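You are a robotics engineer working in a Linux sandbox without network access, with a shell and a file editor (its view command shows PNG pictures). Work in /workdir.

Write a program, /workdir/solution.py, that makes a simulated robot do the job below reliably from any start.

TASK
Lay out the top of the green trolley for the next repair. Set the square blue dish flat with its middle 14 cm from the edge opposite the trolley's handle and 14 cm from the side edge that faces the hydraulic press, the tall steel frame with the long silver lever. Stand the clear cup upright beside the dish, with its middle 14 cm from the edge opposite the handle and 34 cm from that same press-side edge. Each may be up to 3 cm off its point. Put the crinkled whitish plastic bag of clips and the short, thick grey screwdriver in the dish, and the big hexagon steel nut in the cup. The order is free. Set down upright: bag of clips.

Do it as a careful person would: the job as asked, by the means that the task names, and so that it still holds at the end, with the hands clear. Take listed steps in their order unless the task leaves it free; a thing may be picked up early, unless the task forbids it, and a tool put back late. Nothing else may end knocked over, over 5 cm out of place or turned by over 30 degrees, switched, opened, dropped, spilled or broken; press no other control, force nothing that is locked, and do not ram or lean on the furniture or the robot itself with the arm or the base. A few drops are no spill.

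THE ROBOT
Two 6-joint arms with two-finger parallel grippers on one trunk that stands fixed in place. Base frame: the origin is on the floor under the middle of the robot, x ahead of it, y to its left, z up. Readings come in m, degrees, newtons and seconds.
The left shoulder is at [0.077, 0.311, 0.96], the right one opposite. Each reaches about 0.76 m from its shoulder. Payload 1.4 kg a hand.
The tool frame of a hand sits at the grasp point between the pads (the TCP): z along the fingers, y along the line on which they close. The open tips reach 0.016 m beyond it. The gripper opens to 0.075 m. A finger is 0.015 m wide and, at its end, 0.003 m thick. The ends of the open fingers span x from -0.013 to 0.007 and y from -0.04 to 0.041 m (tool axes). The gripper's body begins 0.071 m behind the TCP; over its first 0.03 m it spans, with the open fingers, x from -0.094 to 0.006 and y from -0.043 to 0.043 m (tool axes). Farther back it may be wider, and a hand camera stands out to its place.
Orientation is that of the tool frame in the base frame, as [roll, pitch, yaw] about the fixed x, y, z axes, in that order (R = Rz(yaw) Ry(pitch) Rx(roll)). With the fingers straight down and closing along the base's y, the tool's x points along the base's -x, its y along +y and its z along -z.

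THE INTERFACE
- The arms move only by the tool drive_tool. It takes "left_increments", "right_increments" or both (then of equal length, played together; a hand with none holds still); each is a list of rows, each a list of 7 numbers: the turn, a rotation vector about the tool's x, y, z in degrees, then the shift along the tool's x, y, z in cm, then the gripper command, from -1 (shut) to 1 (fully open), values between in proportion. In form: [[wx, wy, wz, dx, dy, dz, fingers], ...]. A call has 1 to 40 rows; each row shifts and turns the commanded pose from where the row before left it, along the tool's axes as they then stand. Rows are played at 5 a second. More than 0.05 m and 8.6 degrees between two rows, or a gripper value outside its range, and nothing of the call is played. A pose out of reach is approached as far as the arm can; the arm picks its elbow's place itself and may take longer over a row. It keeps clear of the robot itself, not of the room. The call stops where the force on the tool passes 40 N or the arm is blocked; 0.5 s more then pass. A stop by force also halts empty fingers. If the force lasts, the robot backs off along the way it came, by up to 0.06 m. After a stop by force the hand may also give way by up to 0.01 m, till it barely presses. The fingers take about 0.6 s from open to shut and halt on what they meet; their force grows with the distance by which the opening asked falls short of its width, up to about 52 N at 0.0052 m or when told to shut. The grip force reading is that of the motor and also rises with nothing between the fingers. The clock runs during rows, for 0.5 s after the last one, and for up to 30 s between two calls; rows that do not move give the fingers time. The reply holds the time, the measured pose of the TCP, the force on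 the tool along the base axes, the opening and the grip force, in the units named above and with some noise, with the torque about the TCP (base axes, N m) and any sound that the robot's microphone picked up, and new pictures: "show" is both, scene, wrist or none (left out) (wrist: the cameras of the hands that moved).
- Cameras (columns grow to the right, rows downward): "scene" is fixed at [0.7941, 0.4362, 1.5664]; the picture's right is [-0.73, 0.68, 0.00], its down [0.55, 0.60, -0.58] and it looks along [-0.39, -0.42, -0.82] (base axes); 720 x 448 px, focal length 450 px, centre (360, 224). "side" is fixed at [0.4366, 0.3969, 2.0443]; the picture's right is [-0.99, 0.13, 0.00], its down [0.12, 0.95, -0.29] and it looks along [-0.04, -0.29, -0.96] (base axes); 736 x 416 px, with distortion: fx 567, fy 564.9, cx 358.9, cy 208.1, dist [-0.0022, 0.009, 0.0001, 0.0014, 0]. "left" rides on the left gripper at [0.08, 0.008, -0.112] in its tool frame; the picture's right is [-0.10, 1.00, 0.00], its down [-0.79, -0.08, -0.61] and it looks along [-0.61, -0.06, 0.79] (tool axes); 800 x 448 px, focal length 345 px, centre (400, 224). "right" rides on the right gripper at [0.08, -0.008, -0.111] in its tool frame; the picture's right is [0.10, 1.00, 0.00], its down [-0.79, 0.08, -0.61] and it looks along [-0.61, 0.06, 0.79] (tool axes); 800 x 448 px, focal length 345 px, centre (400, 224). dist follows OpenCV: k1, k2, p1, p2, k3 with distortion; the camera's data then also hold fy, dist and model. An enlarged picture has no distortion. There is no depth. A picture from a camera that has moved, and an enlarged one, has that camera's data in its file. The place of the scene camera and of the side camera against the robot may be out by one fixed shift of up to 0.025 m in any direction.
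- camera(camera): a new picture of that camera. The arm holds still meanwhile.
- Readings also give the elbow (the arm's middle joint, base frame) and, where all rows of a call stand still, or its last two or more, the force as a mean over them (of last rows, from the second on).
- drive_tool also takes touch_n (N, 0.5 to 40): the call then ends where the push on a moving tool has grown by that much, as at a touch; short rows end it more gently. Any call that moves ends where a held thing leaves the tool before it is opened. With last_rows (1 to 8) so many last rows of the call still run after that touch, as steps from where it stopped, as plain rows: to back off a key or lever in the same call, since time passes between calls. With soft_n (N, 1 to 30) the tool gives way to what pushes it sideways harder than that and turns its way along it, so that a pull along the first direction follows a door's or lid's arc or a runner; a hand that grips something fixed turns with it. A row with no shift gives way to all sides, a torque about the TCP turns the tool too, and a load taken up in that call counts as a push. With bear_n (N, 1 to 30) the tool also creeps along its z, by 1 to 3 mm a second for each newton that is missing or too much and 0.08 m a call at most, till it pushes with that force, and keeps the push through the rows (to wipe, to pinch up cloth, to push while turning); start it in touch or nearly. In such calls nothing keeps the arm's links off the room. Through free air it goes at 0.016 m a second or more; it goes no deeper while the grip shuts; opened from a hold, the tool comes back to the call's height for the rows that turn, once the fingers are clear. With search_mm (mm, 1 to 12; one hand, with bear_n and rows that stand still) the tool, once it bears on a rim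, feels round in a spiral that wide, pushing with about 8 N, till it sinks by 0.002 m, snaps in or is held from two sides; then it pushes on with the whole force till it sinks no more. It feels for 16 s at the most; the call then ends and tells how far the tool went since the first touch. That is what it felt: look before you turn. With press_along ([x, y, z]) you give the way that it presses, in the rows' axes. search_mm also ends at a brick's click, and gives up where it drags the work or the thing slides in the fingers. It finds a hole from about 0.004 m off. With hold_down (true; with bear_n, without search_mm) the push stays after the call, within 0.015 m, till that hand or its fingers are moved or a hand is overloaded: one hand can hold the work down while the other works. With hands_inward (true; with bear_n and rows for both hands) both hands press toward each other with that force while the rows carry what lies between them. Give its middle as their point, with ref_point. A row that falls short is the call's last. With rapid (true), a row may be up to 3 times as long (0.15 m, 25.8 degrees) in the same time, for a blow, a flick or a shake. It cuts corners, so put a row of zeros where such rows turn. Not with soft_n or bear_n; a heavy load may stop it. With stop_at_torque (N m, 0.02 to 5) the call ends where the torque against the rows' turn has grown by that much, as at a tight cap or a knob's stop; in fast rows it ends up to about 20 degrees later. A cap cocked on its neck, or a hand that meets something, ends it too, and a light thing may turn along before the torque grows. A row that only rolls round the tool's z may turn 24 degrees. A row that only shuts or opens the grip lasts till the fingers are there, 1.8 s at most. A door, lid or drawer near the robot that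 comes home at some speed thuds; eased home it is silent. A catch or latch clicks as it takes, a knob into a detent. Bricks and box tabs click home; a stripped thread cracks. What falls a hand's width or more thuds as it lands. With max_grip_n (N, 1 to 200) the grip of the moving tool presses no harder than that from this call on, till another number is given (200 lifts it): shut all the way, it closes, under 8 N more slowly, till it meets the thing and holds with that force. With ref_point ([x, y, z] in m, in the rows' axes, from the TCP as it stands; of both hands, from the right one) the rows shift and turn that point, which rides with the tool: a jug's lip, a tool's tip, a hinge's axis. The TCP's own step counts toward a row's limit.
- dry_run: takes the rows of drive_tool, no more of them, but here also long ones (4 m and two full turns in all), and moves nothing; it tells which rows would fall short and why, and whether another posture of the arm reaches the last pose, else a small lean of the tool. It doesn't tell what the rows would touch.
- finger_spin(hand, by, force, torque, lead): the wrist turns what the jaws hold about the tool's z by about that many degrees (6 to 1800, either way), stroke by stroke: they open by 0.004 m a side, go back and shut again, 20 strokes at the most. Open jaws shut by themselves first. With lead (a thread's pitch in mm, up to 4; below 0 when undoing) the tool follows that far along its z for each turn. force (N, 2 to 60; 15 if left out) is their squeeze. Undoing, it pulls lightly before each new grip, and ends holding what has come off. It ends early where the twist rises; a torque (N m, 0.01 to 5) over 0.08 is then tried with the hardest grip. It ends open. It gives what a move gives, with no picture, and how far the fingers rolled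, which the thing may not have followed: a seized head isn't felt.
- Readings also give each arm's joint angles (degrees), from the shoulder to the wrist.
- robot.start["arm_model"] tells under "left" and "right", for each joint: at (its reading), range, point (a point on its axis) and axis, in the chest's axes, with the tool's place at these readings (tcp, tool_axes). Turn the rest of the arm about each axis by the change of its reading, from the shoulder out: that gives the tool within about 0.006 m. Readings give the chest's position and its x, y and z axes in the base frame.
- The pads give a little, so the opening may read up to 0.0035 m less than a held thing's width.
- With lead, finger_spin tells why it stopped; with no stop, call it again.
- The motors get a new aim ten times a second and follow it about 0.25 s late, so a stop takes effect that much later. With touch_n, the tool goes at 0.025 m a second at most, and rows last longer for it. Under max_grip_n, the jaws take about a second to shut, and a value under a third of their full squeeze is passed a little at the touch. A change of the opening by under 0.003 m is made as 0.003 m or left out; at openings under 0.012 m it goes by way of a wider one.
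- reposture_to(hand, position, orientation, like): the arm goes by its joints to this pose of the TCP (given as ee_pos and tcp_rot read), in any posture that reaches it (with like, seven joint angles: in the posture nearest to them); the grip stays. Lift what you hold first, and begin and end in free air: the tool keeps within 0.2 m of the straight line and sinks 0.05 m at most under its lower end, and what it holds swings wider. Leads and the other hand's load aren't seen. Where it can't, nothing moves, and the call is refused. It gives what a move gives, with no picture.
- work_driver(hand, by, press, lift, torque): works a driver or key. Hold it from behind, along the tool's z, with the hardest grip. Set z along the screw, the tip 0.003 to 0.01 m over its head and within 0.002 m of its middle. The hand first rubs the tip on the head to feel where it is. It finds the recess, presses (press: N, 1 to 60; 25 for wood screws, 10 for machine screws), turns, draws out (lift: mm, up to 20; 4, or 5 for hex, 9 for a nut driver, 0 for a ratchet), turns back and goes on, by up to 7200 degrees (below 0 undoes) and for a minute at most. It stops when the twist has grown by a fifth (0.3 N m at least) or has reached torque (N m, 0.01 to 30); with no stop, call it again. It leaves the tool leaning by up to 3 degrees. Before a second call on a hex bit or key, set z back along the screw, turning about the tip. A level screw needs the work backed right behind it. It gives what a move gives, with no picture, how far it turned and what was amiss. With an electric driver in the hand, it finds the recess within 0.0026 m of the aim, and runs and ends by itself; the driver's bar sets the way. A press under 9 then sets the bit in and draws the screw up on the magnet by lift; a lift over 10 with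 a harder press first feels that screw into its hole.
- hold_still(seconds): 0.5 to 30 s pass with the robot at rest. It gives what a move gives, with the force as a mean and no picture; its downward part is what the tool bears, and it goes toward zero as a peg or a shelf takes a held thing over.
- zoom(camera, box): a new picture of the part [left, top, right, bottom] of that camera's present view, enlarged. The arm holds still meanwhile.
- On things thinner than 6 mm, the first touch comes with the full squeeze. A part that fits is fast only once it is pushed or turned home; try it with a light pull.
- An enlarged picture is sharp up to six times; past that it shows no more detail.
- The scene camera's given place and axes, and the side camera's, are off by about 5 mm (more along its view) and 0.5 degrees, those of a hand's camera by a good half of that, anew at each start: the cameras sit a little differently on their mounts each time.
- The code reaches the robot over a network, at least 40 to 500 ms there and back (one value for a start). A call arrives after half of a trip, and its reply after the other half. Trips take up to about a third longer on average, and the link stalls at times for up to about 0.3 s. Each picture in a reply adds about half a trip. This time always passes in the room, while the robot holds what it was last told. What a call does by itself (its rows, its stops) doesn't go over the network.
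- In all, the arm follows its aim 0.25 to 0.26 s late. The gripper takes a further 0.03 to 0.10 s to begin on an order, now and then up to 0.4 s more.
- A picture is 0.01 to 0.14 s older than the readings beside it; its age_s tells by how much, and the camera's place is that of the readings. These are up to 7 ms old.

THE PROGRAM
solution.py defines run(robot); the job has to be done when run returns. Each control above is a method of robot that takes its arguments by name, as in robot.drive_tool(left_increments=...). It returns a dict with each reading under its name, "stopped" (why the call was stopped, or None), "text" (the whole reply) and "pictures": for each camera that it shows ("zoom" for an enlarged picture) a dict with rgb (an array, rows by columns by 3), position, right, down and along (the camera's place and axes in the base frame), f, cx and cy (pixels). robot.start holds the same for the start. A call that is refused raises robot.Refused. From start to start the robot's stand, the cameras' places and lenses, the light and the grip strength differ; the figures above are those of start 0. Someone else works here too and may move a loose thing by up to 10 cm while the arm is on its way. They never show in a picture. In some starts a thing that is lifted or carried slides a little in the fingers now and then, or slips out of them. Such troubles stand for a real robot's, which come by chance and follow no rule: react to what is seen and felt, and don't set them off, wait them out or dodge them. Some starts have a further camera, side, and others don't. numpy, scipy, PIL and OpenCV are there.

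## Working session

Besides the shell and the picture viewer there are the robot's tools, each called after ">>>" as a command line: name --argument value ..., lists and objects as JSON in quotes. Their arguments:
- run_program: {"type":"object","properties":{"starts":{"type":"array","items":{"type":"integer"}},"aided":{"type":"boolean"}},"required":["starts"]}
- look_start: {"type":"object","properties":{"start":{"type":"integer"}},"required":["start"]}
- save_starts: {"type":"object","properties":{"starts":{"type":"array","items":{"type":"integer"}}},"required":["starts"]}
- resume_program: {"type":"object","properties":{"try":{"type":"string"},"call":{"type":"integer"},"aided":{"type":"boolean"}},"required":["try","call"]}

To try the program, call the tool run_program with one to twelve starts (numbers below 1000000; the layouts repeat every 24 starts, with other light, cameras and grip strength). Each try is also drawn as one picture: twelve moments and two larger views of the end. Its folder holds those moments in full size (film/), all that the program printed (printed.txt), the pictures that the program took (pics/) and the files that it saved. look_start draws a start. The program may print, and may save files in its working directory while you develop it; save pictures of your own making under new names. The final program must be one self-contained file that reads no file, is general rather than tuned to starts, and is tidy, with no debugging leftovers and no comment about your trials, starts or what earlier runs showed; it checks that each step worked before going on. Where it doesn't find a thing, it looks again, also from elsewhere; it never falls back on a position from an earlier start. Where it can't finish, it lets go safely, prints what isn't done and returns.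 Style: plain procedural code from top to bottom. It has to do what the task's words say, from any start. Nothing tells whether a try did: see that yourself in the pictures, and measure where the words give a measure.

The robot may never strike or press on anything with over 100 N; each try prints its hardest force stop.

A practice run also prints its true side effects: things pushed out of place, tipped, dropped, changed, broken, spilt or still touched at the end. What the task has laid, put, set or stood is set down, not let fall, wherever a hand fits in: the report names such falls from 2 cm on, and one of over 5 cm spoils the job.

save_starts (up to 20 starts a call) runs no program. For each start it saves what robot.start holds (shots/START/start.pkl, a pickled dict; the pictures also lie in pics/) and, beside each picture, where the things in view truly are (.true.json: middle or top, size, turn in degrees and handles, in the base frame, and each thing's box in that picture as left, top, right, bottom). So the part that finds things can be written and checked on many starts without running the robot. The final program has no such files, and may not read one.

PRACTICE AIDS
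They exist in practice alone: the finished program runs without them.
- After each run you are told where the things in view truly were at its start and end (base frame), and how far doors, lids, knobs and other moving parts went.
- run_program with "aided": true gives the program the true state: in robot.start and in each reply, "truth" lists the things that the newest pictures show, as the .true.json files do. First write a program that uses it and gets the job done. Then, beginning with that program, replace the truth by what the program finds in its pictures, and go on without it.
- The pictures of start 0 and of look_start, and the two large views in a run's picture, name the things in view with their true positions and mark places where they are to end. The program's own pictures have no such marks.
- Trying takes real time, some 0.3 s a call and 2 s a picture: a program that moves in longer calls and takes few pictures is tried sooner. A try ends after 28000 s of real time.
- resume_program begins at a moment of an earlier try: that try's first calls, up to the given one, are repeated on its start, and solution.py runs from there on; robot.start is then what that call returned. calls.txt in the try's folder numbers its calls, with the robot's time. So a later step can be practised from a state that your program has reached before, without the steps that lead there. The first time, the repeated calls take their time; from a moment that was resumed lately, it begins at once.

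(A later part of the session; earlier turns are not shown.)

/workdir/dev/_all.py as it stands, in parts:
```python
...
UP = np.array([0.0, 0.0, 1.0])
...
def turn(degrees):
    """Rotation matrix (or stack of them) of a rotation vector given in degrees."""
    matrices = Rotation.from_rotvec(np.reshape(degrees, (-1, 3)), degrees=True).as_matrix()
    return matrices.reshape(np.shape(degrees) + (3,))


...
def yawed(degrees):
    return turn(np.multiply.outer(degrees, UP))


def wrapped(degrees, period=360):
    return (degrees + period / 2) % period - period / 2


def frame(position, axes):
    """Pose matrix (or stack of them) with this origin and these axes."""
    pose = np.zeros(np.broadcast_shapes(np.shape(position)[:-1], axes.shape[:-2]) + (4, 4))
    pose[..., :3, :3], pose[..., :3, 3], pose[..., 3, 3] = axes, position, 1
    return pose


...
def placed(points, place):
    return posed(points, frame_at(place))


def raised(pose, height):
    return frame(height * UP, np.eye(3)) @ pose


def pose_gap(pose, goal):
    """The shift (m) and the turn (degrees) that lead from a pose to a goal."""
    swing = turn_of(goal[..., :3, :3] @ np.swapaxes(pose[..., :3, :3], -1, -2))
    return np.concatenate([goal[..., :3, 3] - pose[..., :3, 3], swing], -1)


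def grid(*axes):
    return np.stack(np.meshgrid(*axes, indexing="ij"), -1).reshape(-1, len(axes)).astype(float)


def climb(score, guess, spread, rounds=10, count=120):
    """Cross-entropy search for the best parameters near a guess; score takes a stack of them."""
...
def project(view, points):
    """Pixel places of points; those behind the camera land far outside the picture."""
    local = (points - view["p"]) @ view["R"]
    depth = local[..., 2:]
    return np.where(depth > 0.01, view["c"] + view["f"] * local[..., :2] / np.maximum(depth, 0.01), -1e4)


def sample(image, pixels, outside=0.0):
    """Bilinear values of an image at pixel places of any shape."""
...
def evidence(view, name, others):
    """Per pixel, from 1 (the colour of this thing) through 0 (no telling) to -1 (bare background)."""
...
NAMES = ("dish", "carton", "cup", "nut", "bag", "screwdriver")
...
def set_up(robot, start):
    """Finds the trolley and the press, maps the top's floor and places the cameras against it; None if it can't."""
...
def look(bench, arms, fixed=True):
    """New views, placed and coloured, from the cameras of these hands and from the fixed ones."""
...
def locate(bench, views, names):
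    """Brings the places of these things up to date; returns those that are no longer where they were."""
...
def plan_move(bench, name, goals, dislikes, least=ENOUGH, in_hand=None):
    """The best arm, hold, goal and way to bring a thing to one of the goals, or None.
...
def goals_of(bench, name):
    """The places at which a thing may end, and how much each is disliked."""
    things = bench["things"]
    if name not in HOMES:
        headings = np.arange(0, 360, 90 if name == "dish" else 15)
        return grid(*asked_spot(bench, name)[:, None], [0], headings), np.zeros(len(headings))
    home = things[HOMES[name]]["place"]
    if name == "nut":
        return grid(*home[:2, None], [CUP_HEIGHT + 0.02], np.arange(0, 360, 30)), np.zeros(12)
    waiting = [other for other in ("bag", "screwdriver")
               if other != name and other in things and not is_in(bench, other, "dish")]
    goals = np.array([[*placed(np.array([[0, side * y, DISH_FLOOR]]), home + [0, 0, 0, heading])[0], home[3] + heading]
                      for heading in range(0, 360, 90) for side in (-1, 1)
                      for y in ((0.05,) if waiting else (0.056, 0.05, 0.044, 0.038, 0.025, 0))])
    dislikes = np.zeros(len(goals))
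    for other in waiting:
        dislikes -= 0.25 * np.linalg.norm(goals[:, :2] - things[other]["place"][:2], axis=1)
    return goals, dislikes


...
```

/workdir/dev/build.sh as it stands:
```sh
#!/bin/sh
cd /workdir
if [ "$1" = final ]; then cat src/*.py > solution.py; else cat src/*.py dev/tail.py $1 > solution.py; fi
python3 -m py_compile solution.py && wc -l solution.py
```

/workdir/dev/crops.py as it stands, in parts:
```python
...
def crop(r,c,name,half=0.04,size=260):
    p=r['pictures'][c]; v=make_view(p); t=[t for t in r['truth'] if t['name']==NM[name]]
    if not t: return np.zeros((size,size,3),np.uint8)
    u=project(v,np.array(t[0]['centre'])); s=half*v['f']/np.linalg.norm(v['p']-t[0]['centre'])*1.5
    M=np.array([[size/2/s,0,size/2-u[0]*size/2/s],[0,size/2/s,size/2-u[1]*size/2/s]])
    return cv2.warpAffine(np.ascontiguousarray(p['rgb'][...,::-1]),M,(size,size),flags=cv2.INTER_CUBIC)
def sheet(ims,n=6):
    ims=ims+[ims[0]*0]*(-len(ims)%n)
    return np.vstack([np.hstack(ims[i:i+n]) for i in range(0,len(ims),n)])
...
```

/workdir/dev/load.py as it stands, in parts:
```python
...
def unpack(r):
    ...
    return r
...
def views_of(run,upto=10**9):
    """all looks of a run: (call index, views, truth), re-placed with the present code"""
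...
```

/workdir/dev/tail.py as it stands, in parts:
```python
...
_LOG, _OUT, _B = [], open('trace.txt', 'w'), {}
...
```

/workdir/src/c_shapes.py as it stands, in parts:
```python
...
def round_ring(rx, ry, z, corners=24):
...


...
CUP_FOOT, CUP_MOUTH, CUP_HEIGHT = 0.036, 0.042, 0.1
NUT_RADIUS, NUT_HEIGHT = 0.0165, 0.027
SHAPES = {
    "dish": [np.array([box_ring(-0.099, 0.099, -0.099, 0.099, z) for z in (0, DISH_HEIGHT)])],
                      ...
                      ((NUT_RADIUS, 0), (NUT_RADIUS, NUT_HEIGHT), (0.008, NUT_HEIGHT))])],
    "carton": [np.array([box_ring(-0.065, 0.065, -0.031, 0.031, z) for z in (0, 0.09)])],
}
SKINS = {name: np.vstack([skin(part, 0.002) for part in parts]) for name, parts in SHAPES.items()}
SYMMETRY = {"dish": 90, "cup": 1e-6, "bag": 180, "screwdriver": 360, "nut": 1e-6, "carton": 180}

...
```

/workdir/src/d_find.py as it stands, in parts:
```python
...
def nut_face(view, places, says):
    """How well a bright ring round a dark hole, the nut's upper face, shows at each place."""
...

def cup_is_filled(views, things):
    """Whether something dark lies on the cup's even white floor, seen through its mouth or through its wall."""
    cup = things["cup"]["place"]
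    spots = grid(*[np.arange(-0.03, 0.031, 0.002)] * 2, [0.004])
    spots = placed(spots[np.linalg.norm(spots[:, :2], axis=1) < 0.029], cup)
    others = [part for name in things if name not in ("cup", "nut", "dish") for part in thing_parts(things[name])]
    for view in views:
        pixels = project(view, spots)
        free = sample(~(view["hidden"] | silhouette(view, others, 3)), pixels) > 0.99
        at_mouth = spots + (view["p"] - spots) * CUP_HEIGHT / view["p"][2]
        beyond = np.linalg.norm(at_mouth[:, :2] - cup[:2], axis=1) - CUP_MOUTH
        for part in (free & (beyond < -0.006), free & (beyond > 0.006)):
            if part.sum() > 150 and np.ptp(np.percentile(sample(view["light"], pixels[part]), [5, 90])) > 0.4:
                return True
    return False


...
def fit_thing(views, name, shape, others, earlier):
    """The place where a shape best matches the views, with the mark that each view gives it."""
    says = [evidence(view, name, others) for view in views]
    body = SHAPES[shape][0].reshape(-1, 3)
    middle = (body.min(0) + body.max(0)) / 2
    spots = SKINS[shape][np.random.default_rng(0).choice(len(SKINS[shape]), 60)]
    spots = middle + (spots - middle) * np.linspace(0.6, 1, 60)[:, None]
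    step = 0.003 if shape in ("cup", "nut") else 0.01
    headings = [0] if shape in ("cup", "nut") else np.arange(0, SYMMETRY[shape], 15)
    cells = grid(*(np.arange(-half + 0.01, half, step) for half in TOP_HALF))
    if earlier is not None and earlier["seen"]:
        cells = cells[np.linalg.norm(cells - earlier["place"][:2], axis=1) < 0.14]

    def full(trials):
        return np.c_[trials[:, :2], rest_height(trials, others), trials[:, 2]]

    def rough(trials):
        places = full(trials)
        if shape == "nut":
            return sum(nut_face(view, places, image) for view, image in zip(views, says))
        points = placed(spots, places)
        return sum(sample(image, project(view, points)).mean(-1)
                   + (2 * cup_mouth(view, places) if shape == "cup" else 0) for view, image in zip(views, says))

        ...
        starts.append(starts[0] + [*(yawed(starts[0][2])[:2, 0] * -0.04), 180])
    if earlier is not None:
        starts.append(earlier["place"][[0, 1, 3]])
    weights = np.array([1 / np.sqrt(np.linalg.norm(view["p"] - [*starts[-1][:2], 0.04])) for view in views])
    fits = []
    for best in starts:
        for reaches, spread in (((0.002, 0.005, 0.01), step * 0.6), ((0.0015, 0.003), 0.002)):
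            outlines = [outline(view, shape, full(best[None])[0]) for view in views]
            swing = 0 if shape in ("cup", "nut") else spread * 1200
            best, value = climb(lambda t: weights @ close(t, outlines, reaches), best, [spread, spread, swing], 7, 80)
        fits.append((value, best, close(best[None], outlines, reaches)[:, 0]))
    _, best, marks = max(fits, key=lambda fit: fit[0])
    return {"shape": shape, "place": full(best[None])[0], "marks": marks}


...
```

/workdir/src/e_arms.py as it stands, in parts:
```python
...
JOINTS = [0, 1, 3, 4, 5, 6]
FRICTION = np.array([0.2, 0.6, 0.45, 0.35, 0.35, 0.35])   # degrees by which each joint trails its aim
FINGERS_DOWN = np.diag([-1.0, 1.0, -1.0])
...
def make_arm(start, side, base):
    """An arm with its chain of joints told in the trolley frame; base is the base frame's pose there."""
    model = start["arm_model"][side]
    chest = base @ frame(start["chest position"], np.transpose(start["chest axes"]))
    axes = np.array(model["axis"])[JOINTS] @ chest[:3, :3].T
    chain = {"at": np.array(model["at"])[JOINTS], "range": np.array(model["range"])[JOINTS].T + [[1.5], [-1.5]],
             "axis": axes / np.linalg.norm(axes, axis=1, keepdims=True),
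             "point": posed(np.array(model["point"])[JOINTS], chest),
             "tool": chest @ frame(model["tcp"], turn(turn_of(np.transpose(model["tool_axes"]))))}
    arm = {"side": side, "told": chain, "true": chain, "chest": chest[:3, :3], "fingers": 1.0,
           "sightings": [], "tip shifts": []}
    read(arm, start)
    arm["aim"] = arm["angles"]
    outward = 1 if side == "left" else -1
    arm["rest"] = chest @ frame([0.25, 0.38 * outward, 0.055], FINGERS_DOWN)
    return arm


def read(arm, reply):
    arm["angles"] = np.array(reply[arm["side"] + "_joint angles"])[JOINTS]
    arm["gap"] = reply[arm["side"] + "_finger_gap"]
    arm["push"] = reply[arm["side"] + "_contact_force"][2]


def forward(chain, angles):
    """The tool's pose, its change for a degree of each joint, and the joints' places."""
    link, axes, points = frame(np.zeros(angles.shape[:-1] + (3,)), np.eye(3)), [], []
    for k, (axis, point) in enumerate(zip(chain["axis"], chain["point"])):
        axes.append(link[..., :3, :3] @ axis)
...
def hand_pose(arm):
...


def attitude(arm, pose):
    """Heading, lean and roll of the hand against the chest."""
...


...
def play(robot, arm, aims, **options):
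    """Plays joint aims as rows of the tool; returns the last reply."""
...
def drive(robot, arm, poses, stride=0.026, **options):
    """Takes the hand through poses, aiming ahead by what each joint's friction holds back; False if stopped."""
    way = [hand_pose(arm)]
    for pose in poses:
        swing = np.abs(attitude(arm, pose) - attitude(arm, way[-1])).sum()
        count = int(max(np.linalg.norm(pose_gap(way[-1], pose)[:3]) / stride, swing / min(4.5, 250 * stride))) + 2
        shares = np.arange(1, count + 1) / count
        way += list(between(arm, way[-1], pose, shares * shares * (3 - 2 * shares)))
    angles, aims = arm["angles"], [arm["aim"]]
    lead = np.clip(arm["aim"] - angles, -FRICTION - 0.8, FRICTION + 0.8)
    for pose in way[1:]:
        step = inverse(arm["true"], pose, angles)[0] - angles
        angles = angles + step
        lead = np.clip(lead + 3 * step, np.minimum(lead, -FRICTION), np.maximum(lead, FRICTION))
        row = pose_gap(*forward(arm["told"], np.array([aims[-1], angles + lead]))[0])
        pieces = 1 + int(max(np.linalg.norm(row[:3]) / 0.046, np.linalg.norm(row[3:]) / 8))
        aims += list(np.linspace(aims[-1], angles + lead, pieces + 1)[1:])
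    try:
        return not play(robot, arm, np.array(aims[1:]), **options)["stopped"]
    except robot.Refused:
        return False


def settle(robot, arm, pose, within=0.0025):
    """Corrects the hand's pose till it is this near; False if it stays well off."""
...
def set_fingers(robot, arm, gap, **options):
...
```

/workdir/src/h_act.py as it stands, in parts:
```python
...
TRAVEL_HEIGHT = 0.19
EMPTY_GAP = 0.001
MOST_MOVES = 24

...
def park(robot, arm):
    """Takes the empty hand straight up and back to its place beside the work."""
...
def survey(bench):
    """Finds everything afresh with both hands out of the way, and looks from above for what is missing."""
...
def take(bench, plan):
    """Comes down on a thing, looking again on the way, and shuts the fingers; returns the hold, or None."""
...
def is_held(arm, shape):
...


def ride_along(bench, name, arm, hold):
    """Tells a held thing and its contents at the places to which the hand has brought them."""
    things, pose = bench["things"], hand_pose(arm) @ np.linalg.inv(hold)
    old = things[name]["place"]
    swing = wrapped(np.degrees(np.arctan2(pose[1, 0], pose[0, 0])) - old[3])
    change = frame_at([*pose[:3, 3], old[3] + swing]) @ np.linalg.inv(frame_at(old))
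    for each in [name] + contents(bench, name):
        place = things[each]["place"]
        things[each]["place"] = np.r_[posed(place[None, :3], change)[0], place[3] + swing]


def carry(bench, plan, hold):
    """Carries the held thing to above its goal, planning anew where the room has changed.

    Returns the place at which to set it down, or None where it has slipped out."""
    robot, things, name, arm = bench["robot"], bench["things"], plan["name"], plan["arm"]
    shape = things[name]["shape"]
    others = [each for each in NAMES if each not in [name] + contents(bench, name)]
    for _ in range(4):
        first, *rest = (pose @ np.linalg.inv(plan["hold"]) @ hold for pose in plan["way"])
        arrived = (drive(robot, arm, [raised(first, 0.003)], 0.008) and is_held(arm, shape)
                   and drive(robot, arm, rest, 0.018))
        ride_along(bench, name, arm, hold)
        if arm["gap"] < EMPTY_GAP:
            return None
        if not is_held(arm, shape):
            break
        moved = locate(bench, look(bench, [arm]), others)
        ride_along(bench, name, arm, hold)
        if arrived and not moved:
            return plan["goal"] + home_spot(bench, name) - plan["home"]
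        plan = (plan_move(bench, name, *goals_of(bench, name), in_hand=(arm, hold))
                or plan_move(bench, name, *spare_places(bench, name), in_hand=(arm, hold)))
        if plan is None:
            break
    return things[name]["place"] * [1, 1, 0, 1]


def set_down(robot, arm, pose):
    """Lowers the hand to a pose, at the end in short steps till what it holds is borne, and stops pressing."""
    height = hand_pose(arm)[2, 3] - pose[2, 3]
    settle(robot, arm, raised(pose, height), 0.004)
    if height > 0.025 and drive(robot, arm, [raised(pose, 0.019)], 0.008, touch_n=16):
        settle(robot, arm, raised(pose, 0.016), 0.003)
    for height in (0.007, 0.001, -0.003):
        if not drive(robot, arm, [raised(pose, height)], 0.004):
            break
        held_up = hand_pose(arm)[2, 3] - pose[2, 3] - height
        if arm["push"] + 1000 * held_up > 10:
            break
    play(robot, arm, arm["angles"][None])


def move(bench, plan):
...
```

```bash
cd /workdir && cp -r src dev/src_v9 && python3 - <<'E'
def sub(p,a,b):
    s=open(p).read(); assert s.count(a)==1,(p,a,s.count(a)); open(p,'w').write(s.replace(a,b))
p='src/e_arms.py'
sub(p,'[0.2, 0.6, 0.45, 0.35, 0.35, 0.35]','[0.18, 0.68, 0.33, 0.3, 0.22, 0.25]')
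sub(p,'''    arm["aim"] = arm["angles"]
    outward''','''    aim_where_it_is(arm)
    outward''')
sub(p,'''    arm["push"] = reply[arm["side"] + "_contact_force"][2]
''','''    arm["push"] = reply[arm["side"] + "_contact_force"][2]
    arm["slipped"] = "left the tool" in (reply.get("stopped") or "")


def aim_where_it_is(arm):
    arm["aim"], arm["lead"] = arm["angles"], np.zeros(6)
''')
sub(p,'''            arm["aim"] = arm["angles"]
            break''','''            aim_where_it_is(arm)
            break''')
sub(p,'''    """Takes the hand through poses, aiming ahead by what each joint's friction holds back; False if stopped."""''',
'''    """Takes the hand through poses, aiming ahead by what friction and load hold back; False if stopped."""''')
sub(p,'''    lead = np.clip(arm["aim"] - angles, -FRICTION - 0.8, FRICTION + 0.8)
''','''    loaded = arm["fingers"] == -1
    sag = np.clip(arm["aim"] - angles - arm["lead"], *np.array([-1, 1]) * (4 if loaded else 1.5))
''')
sub(p,'''        lead = np.clip(lead + 3 * step, np.minimum(lead, -FRICTION), np.maximum(lead, FRICTION))
        row = pose_gap(*forward(arm["told"], np.array([aims[-1], angles + lead]))[0])
''','''        arm["lead"] = np.clip(arm["lead"] + 3 * step, -FRICTION, FRICTION)
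        sag = sag if loaded else sag * np.exp(-np.abs(step).max() / 6)
        aim = angles + arm["lead"] + sag
        row = pose_gap(*forward(arm["told"], np.array([aims[-1], aim]))[0])
''')
sub(p,'np.linspace(aims[-1], angles + lead, pieces + 1)','np.linspace(aims[-1], aim, pieces + 1)')
p='src/h_act.py'
sub(p,'''        arrived = (drive(robot, arm, [raised(first, 0.003)], 0.008) and is_held(arm, shape)
                   and drive(robot, arm, rest, 0.018))
        ride_along(bench, name, arm, hold)
        if arm["gap"] < EMPTY_GAP:
''','''        arrived = (drive(robot, arm, [first], 0.008) and is_held(arm, shape)
                   and settle(robot, arm, first, 0.006) and drive(robot, arm, rest, 0.018))
        ride_along(bench, name, arm, hold)
        if is_lost(arm):
''')
sub(p,'''def ride_along(''','''def is_lost(arm):
    return arm["slipped"] or arm["gap"] < 0.001


def ride_along(''')
sub(p,'EMPTY_GAP = 0.001\n','')
sub(p,'''    settle(robot, arm, raised(pose, height), 0.004)
    if height > 0.025 and drive(robot, arm, [raised(pose, 0.019)], 0.008, touch_n=16):
        settle(robot, arm, raised(pose, 0.016), 0.003)
    for height in (0.007, 0.001, -0.003):
        if not drive(robot, arm, [raised(pose, height)], 0.004):
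            break
''','''    settle(robot, arm, raised(pose, height), 0.004)
    if height > 0.025 and not is_lost(arm) and drive(robot, arm, [raised(pose, 0.019)], 0.008, touch_n=16):
        settle(robot, arm, raised(pose, 0.016), 0.003)
    for height in (0.007, 0.001, -0.003):
        if is_lost(arm) or not drive(robot, arm, [raised(pose, height)], 0.004):
            break
''')
sub(p,'''    play(robot, arm, arm["angles"][None])
''','''    play(robot, arm, arm["angles"][None])
    arm["lead"] = np.zeros(6)
''')
E
cat > dev/x_tip.py <<'E'


def _tip_nut(bench, heading, where):
    """dev: lays the nut on its side"""
    robot = bench["robot"]
    plan = plan_move(bench, "nut", grid([where[0]], [where[1]], [0], np.arange(0, 360, 30)), np.zeros(12))
    arm = plan["arm"]
    hold = take(bench, plan)
    if hold is None:
        return False
    p = hand_pose(arm); h, lean, _ = attitude(arm, p)
    drive(robot, arm, [raised(p, 0.13)], 0.012)
    ax = yawed(heading) @ turn([0, lean + 58, 0]) @ FINGERS_DOWN
    drive(robot, arm, [frame([*where, 0.17], ax)], 0.018)
    drive(robot, arm, [frame([*where, 0.075], ax)], 0.01)
    set_fingers(robot, arm, 0.06)
    drive(robot, arm, [frame([*where, 0.2], ax)], 0.02)
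    park(robot, arm)
    return True
E
cat > dev/x_tip1.py <<'E'
def _run(robot):
    bench = set_up(robot, robot.start)
    survey(bench)
    _tip_nut(bench, 0, (-0.17, -0.02))
    for arm in bench["arms"]: park(robot, arm)
    locate(bench, look(bench, bench["arms"]), NAMES)
    c = np.array(_B['truth']['nut']['centre']) - _B['c0']
    for arm, h, lean, z in ((1, 0, 20, 0.19), (1, 0, 20, 0.07), (1, 60, 30, 0.19), (1, 60, 30, 0.07), (0, -90, 10, 0.19), (0, -90, 10, 0.07)):
        arm = bench["arms"][arm]
        drive(robot, arm, [frame([*c[:2], z], yawed(h) @ turn([0, -lean, 0]) @ FINGERS_DOWN)])
        locate(bench, look(bench, [arm], z > 0.1), NAMES)
        if z < 0.1: park(robot, arm)
E
sh dev/build.sh "dev/x_tip.py dev/x_tip1.py"; cat dev/crops.py
```

```text
1444 solution.py
exec(open('/workdir/dev/load.py').read())
# crops.py run name half idx... : crops round a thing's true place
def crop(r,c,name,half=0.04,size=260):
    p=r['pictures'][c]; v=make_view(p); t=[t for t in r['truth'] if t['name']==NM[name]]
    if not t: return np.zeros((size,size,3),np.uint8)
    u=project(v,np.array(t[0]['centre'])); s=half*v['f']/np.linalg.norm(v['p']-t[0]['centre'])*1.5
    M=np.array([[size/2/s,0,size/2-u[0]*size/2/s],[0,size/2/s,size/2-u[1]*size/2/s]])
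    return cv2.warpAffine(np.ascontiguousarray(p['rgb'][...,::-1]),M,(size,size),flags=cv2.INTER_CUBIC)
def sheet(ims,n=6):
    ims=ims+[ims[0]*0]*(-len(ims)%n)
    return np.vstack([np.hstack(ims[i:i+n]) for i in range(0,len(ims),n)])
if __name__=='__main__':
    L=pickle.load(open(f'/workdir/runs/{sys.argv[1]}/log.pkl','rb')); ims=[]
    for i in map(int,sys.argv[4:]):
        r=unpack(L[i][2])
        for c in r['pictures']:
            im=crop(r,c,sys.argv[2],float(sys.argv[3])); cv2.putText(im,str(i),(3,15),0,0.5,(255,0,255)); ims.append(im)
    cv2.imwrite('/workdir/dev/m1.png',sheet(ims))
```

>>> run_program --starts '[18,19,20,21]' --aided true

```text
start 18: the program ran to its end; ended at 108 s after 58 calls; force stops 0; side effects: none; picture: runs/010_start18/film.png
truly, at the start (base frame, m): weight tray middle [0.6, 0.12, 0.737], turned 0.0 degrees; tool trolley top tray top [0.515, -0.015, 0.725], turned 0.0 degrees; bag of clips middle [0.449, -0.151, 0.778], turned 90.0 degrees; weight tray top [0.6, 0.12, 0.728], turned 0.0 degrees; mixing cup middle [0.55, -0.08, 0.775], turned 0.0 degrees; nut middle [0.34, -0.15, 0.738], turned 0.0 degrees; stubby screwdriver middle [0.432, -0.228, 0.743], turned 4.0 degrees; hydraulic press pump lever middle [0.656, 0.302, 0.87], turned to -0.0 degrees (shut 0.0, open 20.0); open carton middle [0.645, -0.225, 0.792], turned 2.0 degrees
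truly, at the end (base frame, m): weight tray middle [0.6, 0.12, 0.737], turned 0.0 degrees; tool trolley top tray top [0.515, -0.015, 0.725], turned 0.0 degrees; bag of clips middle [0.449, -0.151, 0.778], turned 90.0 degrees; weight tray top [0.6, 0.12, 0.728], turned 0.0 degrees; mixing cup middle [0.55, -0.08, 0.775], turned 0.0 degrees; nut middle [0.32, -0.077, 0.739], turned 46.0 degrees; stubby screwdriver middle [0.432, -0.228, 0.743], turned 4.0 degrees; hydraulic press pump lever middle [0.656, 0.302, 0.87], turned to -0.0 degrees (shut 0.0, open 20.0)
truly, parts that move: hydraulic press pump lever turns from 0 (shut) to 20 (open) degrees: -0 at the start, -0 to -0 on the way, -0 at the end
calls 59 real 164

start 19: the program ran to its end; ended at 133 s after 60 calls; force stops 0; side effects: none; picture: runs/010_start19/film.png
truly, at the start (base frame, m): weight tray middle [0.6, 0.12, 0.737], turned 0.0 degrees; tool trolley top tray top [0.515, -0.015, 0.725], turned 0.0 degrees; bag of clips middle [0.449, -0.151, 0.778], turned 90.0 degrees; weight tray top [0.6, 0.12, 0.728], turned 0.0 degrees; mixing cup middle [0.55, -0.08, 0.775], turned 0.0 degrees; nut middle [0.34, -0.15, 0.738], turned 0.0 degrees; stubby screwdriver middle [0.432, -0.228, 0.743], turned 4.0 degrees; hydraulic press pump lever middle [0.656, 0.302, 0.87], turned to -0.0 degrees (shut 0.0, open 20.0); open carton middle [0.645, -0.225, 0.792], turned 2.0 degrees; worn brake pad middle [0.645, -0.229, 0.751], turned 2.0 degrees
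truly, at the end (base frame, m): weight tray middle [0.6, 0.12, 0.737], turned 0.0 degrees; tool trolley top tray top [0.515, -0.015, 0.725], turned 0.0 degrees; bag of clips middle [0.449, -0.151, 0.778], turned 90.0 degrees; weight tray top [0.6, 0.12, 0.728], turned 0.0 degrees; mixing cup middle [0.55, -0.08, 0.775], turned 0.0 degrees; nut middle [0.345, -0.025, 0.739], turned -57.0 degrees; stubby screwdriver middle [0.432, -0.228, 0.743], turned 4.0 degrees; hydraulic press pump lever middle [0.656, 0.302, 0.87], turned to -0.0 degrees (shut 0.0, open 20.0)
truly, parts that move: hydraulic press pump lever turns from 0 (shut) to 20 (open) degrees: -0 at the start, -0 to -0 on the way, -0 at the end
calls 61 real 191

start 20: the program ran to its end; ended at 129 s after 61 calls; force stops 0; side effects: none; picture: runs/010_start20/film.png
truly, at the start (base frame, m): weight tray middle [0.6, 0.12, 0.737], turned 0.0 degrees; tool trolley top tray top [0.515, -0.015, 0.725], turned 0.0 degrees; bag of clips middle [0.449, -0.151, 0.778], turned 90.0 degrees; weight tray top [0.6, 0.12, 0.728], turned 0.0 degrees; mixing cup middle [0.55, -0.08, 0.775], turned 0.0 degrees; nut middle [0.34, -0.15, 0.738], turned 0.0 degrees; stubby screwdriver middle [0.432, -0.228, 0.743], turned 4.0 degrees; hydraulic press pump lever middle [0.656, 0.302, 0.87], turned to -0.0 degrees (shut 0.0, open 20.0); open carton middle [0.645, -0.225, 0.792], turned 2.0 degrees; worn brake pad middle [0.645, -0.229, 0.751], turned 2.0 degrees
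truly, at the end (base frame, m): weight tray middle [0.6, 0.12, 0.737], turned 0.0 degrees; tool trolley top tray top [0.515, -0.015, 0.725], turned 0.0 degrees; bag of clips middle [0.449, -0.151, 0.778], turned 90.0 degrees; weight tray top [0.6, 0.12, 0.728], turned 0.0 degrees; mixing cup middle [0.55, -0.08, 0.775], turned 0.0 degrees; nut middle [0.326, -0.002, 0.739], turned -53.0 degrees; stubby screwdriver middle [0.432, -0.228, 0.743], turned 4.0 degrees; hydraulic press pump lever middle [0.656, 0.302, 0.87], turned to -0.0 degrees (shut 0.0, open 20.0)
truly, parts that move: hydraulic press pump lever turns from 0 (shut) to 20 (open) degrees: -0 at the start, -0 to -0 on the way, -0 at the end
calls 62 real 187

start 21: the program ran to its end; ended at 110 s after 60 calls; force stops 0; side effects: none; picture: runs/010_start21/film.png
truly, at the start (base frame, m): weight tray middle [0.6, 0.12, 0.737], turned 0.0 degrees; tool trolley top tray top [0.515, -0.015, 0.725], turned 0.0 degrees; bag of clips middle [0.449, -0.151, 0.778], turned 90.0 degrees; weight tray top [0.6, 0.12, 0.728], turned 0.0 degrees; mixing cup middle [0.55, -0.08, 0.775], turned 0.0 degrees; nut middle [0.34, -0.15, 0.738], turned 0.0 degrees; stubby screwdriver middle [0.432, -0.228, 0.743], turned 4.0 degrees; hydraulic press pump lever middle [0.656, 0.302, 0.87], turned to -0.0 degrees (shut 0.0, open 20.0)
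truly, at the end (base frame, m): weight tray middle [0.6, 0.12, 0.737], turned 0.0 degrees; tool trolley top tray top [0.515, -0.015, 0.725], turned 0.0 degrees; bag of clips middle [0.449, -0.151, 0.778], turned 90.0 degrees; weight tray top [0.6, 0.12, 0.728], turned 0.0 degrees; mixing cup middle [0.55, -0.08, 0.775], turned 0.0 degrees; nut middle [0.341, -0.06, 0.739], turned 60.0 degrees; stubby screwdriver middle [0.432, -0.228, 0.743], turned 4.0 degrees
truly, parts that move: hydraulic press pump lever turns from 0 (shut) to 20 (open) degrees: -0 at the start, -0 to -0 on the way, -0 at the end
calls 61 real 165
```

```bash
cd /workdir && for s in 18 19 20 21; do grep -E 'truth nut|!!' runs/010_start$s/trace.txt | tail -2 | cut -c1-130; grep locate runs/010_start$s/trace.txt | tail -7 | grep -o 'nut[^ ]*' | tr '\n' ' '; echo; done; cat > dev/t_lie.py <<'E'
exec(open('/workdir/dev/crops.py').read().split("if __name__")[0])
ims=[]
for s in (18,19,20,21):
    L=pickle.load(open(f'/workdir/runs/010_start{s}/log.pkl','rb'))
    idx=[i for i,(n,k,r) in enumerate(L) if r['pictures']][-16:]
    for i in [idx[j] for j in (0,2,3,4,7,8,11,15)]:
        r=unpack(L[i][2])
        for c in r['pictures']: ims.append(crop(r,c,'nut',0.03,190))
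cv2.imwrite('/workdir/dev/m1.png',sheet(ims,8))
print([t for t in r['truth'] if t['name']=='nut'])
E
python3 dev/t_lie.py
```

```text
[28]      truth nut [-0.195 -0.062  0.014] yaw 46.0 tilt 90 foot 0.000
nut?[20,-72]128/1/0 nut[-5,-2]70/13/0 nut'] nut?[-5,-2]70/13/0 nut?[-5,-2]70/13/0 nut?[-5,-2]70/13/0 nut?[-5,-2]70/13/0 nut?[-5,-2]70/13/0 
[30]      truth nut [-0.168 -0.01   0.014] yaw -59.0 tilt 90 foot -0.007
nut?[-8,-123]127/0/79 nut?[-8,-123]127/0/79 nut?[-8,-123]127/0/79 nut?[-8,-123]127/0/79 nut?[-8,-123]127/0/79 nut?[-8,-123]127/0/79 nut?[-8,-123]127/0/79 
[31]      truth nut [-0.189  0.013  0.014] yaw -53.0 tilt 90 foot 0.000
nut?[14,-149]128/0/0 nut?[14,-149]128/0/0 nut?[14,-149]128/0/0 nut?[14,-149]128/0/0 nut?[14,-149]128/0/0 nut?[14,-149]128/0/0 nut?[14,-149]128/0/0 
[30]      truth nut [-0.174 -0.045  0.014] yaw 60.0 tilt 90 foot -0.007
nut?[-2,-89]129/0/0 nut?[-2,-89]129/0/0 nut?[-2,-89]129/0/0 nut?[-2,-89]129/0/0 nut?[-2,-89]129/0/0 nut?[-2,-89]129/0/0 nut?[-2,-89]129/0/0 
[{'name': 'nut', 'centre': [0.341, -0.06, 0.739], 'size': [0.033, 0.029, 0.027], 'yaw': 60.0, 'tilt': 90, 'foot_top_z': [0.718, 0.761]}]
```

View /workdir/dev/m1.png

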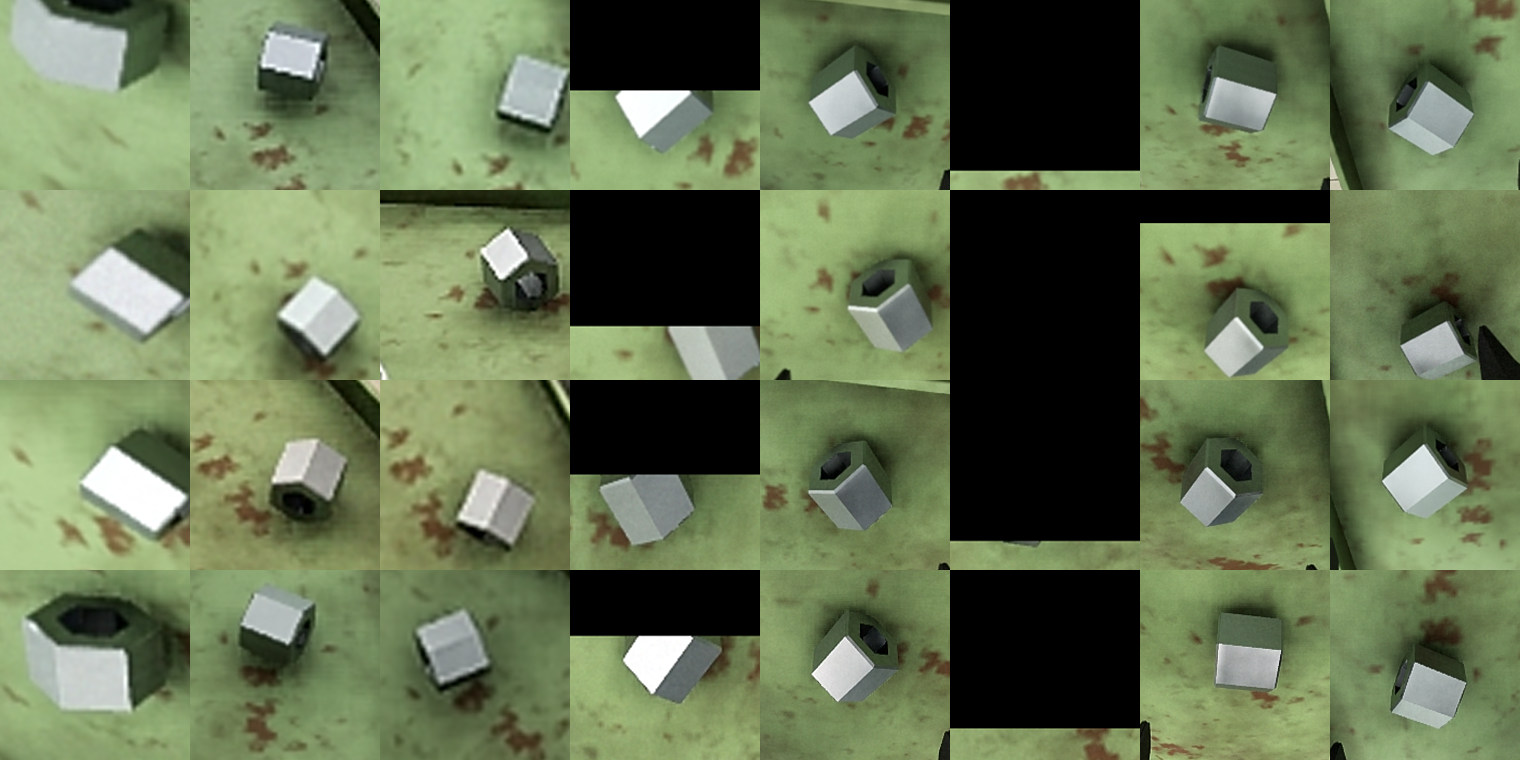

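```bash
cd /workdir && python3 - <<'E'
def sub(p,a,b):
    s=open(p).read(); assert s.count(a)==1,(p,a,s.count(a)); open(p,'w').write(s.replace(a,b))
p='src/c_shapes.py'
sub(p,'''NUT_RADIUS, NUT_HEIGHT = 0.0165, 0.027
''','''NUT_RADIUS, NUT_WIDTH, NUT_HEIGHT = 0.0165, 0.0286, 0.027
''')
sub(p,'''    "carton": [np''','''    "lying nut": [np.array([round_ring(NUT_RADIUS, NUT_RADIUS, x, 6)[:, [2, 0, 1]] + NUT_WIDTH / 2 * UP
                            for x in (-NUT_HEIGHT / 2, NUT_HEIGHT / 2)])],
    "carton": [np''')
sub(p,'"nut": 1e-6, "carton": 180}','"nut": 1e-6, "lying nut": 90, "carton": 180}')
p='src/d_find.py'
sub(p,'''def cup_is_filled(''','''def nut_flats(view, places, says):
    """How well two bright flats, the upper one and the one toward the camera, show a lying nut at each place."""
    across = np.array([[-0.0115, NUT_WIDTH], [-0.006, NUT_WIDTH], [0.005, NUT_WIDTH], [0.0145, 0.018], [0.019, 0.01]])
    along = np.array([-0.0165, -0.011, 0, 0.011, 0.0165])
    points = np.array([[x, y, z] for x in along for y, z in across])
    inside = np.pad(np.ones((3, 3), bool), 1).ravel()
    away = ((view["p"] - places[:, :3]) * yawed(places[:, 3])[..., 1]).sum(1) < 0
    shown = sample(says, project(view, placed(points, places + np.outer(away, [0, 0, 0, 180]))))
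    return (np.maximum(shown[:, inside], 0).mean(1) - np.maximum(shown[:, ~inside], 0).mean(1)
            + 0.2 * np.minimum(shown[:, inside], 0).mean(1))


def cup_is_filled(''')
sub(p,'''    step = 0.003 if shape in ("cup", "nut") else 0.01
    headings = [0] if shape in ("cup", "nut") else np.arange(0, SYMMETRY[shape], 15)
''','''    step = 0.003 if name in ("cup", "nut") else 0.01
    headings = np.arange(0, 180, 30) if shape == "lying nut" else np.arange(0, SYMMETRY[shape], 15)
    nut_mark = nut_flats if shape == "lying nut" else nut_face
''')
sub(p,'''        if shape == "nut":
            return sum(nut_face(''','''        if name == "nut":
            return sum(nut_mark(''')
sub(p,'''            if shape == "nut":
                marks[k] = nut_face(''','''            if name == "nut":
                marks[k] = nut_mark(''')
sub(p,'''swing = 0 if shape in ("cup", "nut") else spread * 1200''','''swing = 0 if len(headings) == 1 else 8 if name == "nut" else spread * 1200''')
E
cat > dev/t_lie2.py <<'E'
exec(open('/workdir/dev/load.py').read())
NAMES=("dish","carton","cup","bag","screwdriver")
for run in sys.argv[1:]:
    c0=None; allv=list(views_of(run)) if 0 else None
    L=pickle.load(open(f'/workdir/runs/{run}/log.pkl','rb'))
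    c0=np.array([t['top'] for t in L[0][2]['truth'] if t['name']=='tool trolley top tray'][0]); tr=None
    for i,b,V,truth in views_of(run):
        tr=([t for t in truth if t['name']=='nut'] or [tr])[0]
        if len(V)>2: locate(b,V,NAMES)
        if not V or tr is None: continue
        if run.startswith('010') and tr['tilt']<45: continue
        if not run.startswith('010') and len(V)<4: continue
        t0=time.time(); f=fit_thing(V,'nut','lying nut',b['things'],None); dt=time.time()-t0
        print(run,i,len(V),'err',((f['place'][:2]+c0[:2]-tr['centre'][:2])*1000).round(),'yaw %.0f'%wrapped(f['place'][3]-tr['yaw']-90,180),f['marks'].round(2),'%.1f'%dt,'' if run.startswith('010') else f['place'][:2])
E
(python3 dev/t_lie2.py 010_start18 010_start19 > dev/sim_a.txt &  python3 dev/t_lie2.py 010_start20 010_start21 > dev/sim_b.txt; wait); cat dev/sim_a.txt dev/sim_b.txt
```

```text
010_start18 31 4 err [-1. -3.] yaw 4 [0.77 0.6  0.82 0.98] 0.8 
010_start18 35 3 err [-1. -1.] yaw 14 [0.54 0.79 0.  ] 0.7 
010_start18 37 1 err [ 1. -7.] yaw 71 [0.8] 0.2 
010_start18 44 3 err [-2. -2.] yaw -2 [0.   0.87 1.  ] 0.7 
010_start18 46 1 err [-6. -4.] yaw -71 [0.93] 0.2 
010_start18 53 3 err [-3. -1.] yaw 0 [0.99 0.88 0.94] 0.7 
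010_start18 55 1 err [-1. -2.] yaw -3 [1.] 0.2 
010_start19 33 4 err [ 2. -4.] yaw -57 [0.4  0.62 0.62 0.91] 0.9 
010_start19 37 3 err [ 3. -0.] yaw 4 [0.69 0.22 0.47] 0.7 
010_start19 39 1 err [ 4. -2.] yaw 5 [0.82] 0.3 
010_start19 46 3 err [ 1. -4.] yaw -58 [0.   0.61 0.89] 0.7 
010_start19 48 1 err [-2. -2.] yaw 5 [0.72] 0.3 
010_start19 55 3 err [ 3. -1.] yaw 4 [1.   0.94 0.4 ] 0.7 
010_start19 57 1 err [ 2. -2.] yaw 0 [0.87] 0.2 
010_start20 34 4 err [ 2. -3.] yaw 5 [0.61 0.39 0.79 0.83] 0.9 
010_start20 38 3 err [ 1. -2.] yaw -1 [0.89 0.71 0.  ] 0.6 
010_start20 40 1 err [-0. -3.] yaw 5 [0.85] 0.2 
010_start20 47 3 err [ 2. -1.] yaw 7 [0.08 0.76 0.36] 0.6 
010_start20 49 1 err [ 2. -2.] yaw 49 [0.77] 0.2 
010_start20 56 3 err [-4. -1.] yaw 85 [1.   0.69 0.78] 0.6 
010_start20 58 1 err [-5.  1.] yaw 82 [0.87] 0.2 
010_start21 33 4 err [-2. -1.] yaw 1 [0.66 0.68 0.94 0.97] 0.9 
010_start21 37 3 err [2. 1.] yaw 86 [0.78 0.55 0.  ] 0.7 
010_start21 39 1 err [2. 5.] yaw 7 [0.87] 0.2 
010_start21 46 3 err [-2. -0.] yaw 1 [0.   0.94 0.66] 0.7 
010_start21 48 1 err [-7. -4.] yaw 82 [0.91] 0.2 
010_start21 55 3 err [-2. -0.] yaw 1 [1.   0.98 0.  ] 0.7 
010_start21 57 1 err [5. 2.] yaw -84 [0.93] 0.2 
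```

```bash
cd /workdir && cat > dev/t_lie3.py <<'E'
exec(open('/workdir/dev/load.py').read())
import os
NAMES=("dish","carton","cup","bag","screwdriver")
if not os.path.exists('dev/lie.pkl'):
    S=[]
    for run in ['010_start18','010_start19','010_start20','010_start21']:
        L=pickle.load(open(f'/workdir/runs/{run}/log.pkl','rb'))
        c0=np.array([t['top'] for t in L[0][2]['truth'] if t['name']=='tool trolley top tray'][0]); tr=None
        for i,b,V,truth in views_of(run):
            tr=([t for t in truth if t['name']=='nut'] or [tr])[0]
            if len(V)>2: locate(b,V,NAMES)
            if V and tr and tr['tilt']>45:
                S.append((run,i,[({k:v[k] for k in 'p R f c'.split()},evidence(v,'nut',b['things']).astype(np.float16)) for v in V],np.array(tr['centre'][:2])-c0[:2],tr['yaw']+90))
    pickle.dump(S,open('dev/lie.pkl','wb'))
S=pickle.load(open('dev/lie.pkl','rb'))
def make(far,near,thr,end):
    def f(view,places,says):
        toward=(view["p"] - places[:, :3]); side=(toward * yawed(places[:, 3])[..., 1]).sum(1)
        along = np.array([-end, -0.0115, 0, 0.0115, end]); inside = np.pad(np.ones((3, 3), bool), 1).ravel()
        out=[]
        for across in ([far, [-0.006, NUT_WIDTH], [0.005, NUT_WIDTH], [0.0145, 0.018], near],[[-0.0195,0.0143],[-0.013,0.0205],[0,NUT_WIDTH],[0.013,0.0205],[0.0195,0.0143]]):
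            points = np.array([[x, y, z] for x in along for y, z in across])
            shown = sample(says, project(view, placed(points, places + np.outer(side<0, [0, 0, 0, 180]))))
            out.append(np.maximum(shown[:, inside], 0).mean(1) - np.maximum(shown[:, ~inside], 0).mean(1)+ 0.2 * np.minimum(shown[:, inside], 0).mean(1))
        return np.where(np.abs(side)>thr*toward[:,2],*out) if thr>=0 else np.maximum(*out)
    return f
for far,near,thr,end in [([-0.0115,NUT_WIDTH],[0.019,0.01],0,0.0165),([-0.0115,NUT_WIDTH],[0.019,0.01],-1,0.0165),([-0.0115,NUT_WIDTH],[0.019,0.01],0.3,0.0165),([-0.0115,NUT_WIDTH],[0.019,0.01],0.5,0.0165),([-0.0195,0.0143],[0.019,0.01],0,0.0165),([-0.0115,NUT_WIDTH],[0.019,0.01],-1,0.0155),([-0.0115,NUT_WIDTH],[0.019,0.01],9,0.0165)]:
    f=make(far,near,thr,end); E=[]
    for run,i,V,xy,yaw in S:
        V=[(v,s.astype(np.float32)) for v,s in V]
        w=np.array([1/np.sqrt(np.linalg.norm(v['p']-[*xy,0.04])) for v,s in V])
        sc=lambda t: w@np.array([f(v,np.c_[t[:,:2],np.zeros(len(t)),t[:,2]],s) for v,s in V])
        T=grid(xy[0]+np.arange(-.015,.016,.003),xy[1]+np.arange(-.015,.016,.003),np.arange(0,180,30))
        b,_=climb(sc,T[sc(T).argmax()],[.002,.002,8],10,80)
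        E.append((len(V),np.linalg.norm(b[:2]-xy)*1000,abs(wrapped(b[2]-yaw,180)),max(f(v,np.array([[*b[:2],0,b[2]]]),s)[0] for v,s in V)))
    E=np.array(E); m=E[:,0]>1
    print(far,thr,end,'multi: err %.1f max %.1f yaw ok %.2f minmark %.2f'%(E[m,1].mean(),E[m,1].max(),(E[m,2]<20).mean(),E[m,3].min()),'| single: %.1f max %.1f yaw ok %.2f %.2f'%(E[~m,1].mean(),E[~m,1].max(),(E[~m,2]<20).mean(),E[~m,3].min()))
E
python3 dev/t_lie3.py
```

```text
[-0.0115, 0.0286] 0 0.0165 multi: err 2.9 max 4.2 yaw ok 0.81 minmark 0.66 | single: 4.1 max 7.8 yaw ok 0.58 0.80
[-0.0115, 0.0286] -1 0.0165 multi: err 0.9 max 2.4 yaw ok 1.00 minmark 0.88 | single: 3.1 max 7.8 yaw ok 0.75 0.82
[-0.0115, 0.0286] 0.3 0.0165 multi: err 1.2 max 2.4 yaw ok 0.88 minmark 0.78 | single: 3.2 max 5.1 yaw ok 0.58 0.79
[-0.0115, 0.0286] 0.5 0.0165 multi: err 1.3 max 2.4 yaw ok 0.94 minmark 0.78 | single: 2.4 max 3.8 yaw ok 0.75 0.77
[-0.0195, 0.0143] 0 0.0165 multi: err 2.4 max 4.4 yaw ok 0.81 minmark 0.66 | single: 4.6 max 7.7 yaw ok 0.42 0.80
[-0.0115, 0.0286] -1 0.0155 multi: err 1.0 max 2.2 yaw ok 1.00 minmark 0.85 | single: 3.0 max 7.8 yaw ok 0.75 0.77
[-0.0115, 0.0286] 9 0.0165 multi: err 0.7 max 1.6 yaw ok 1.00 minmark 0.88 | single: 2.4 max 3.6 yaw ok 0.83 0.80
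```

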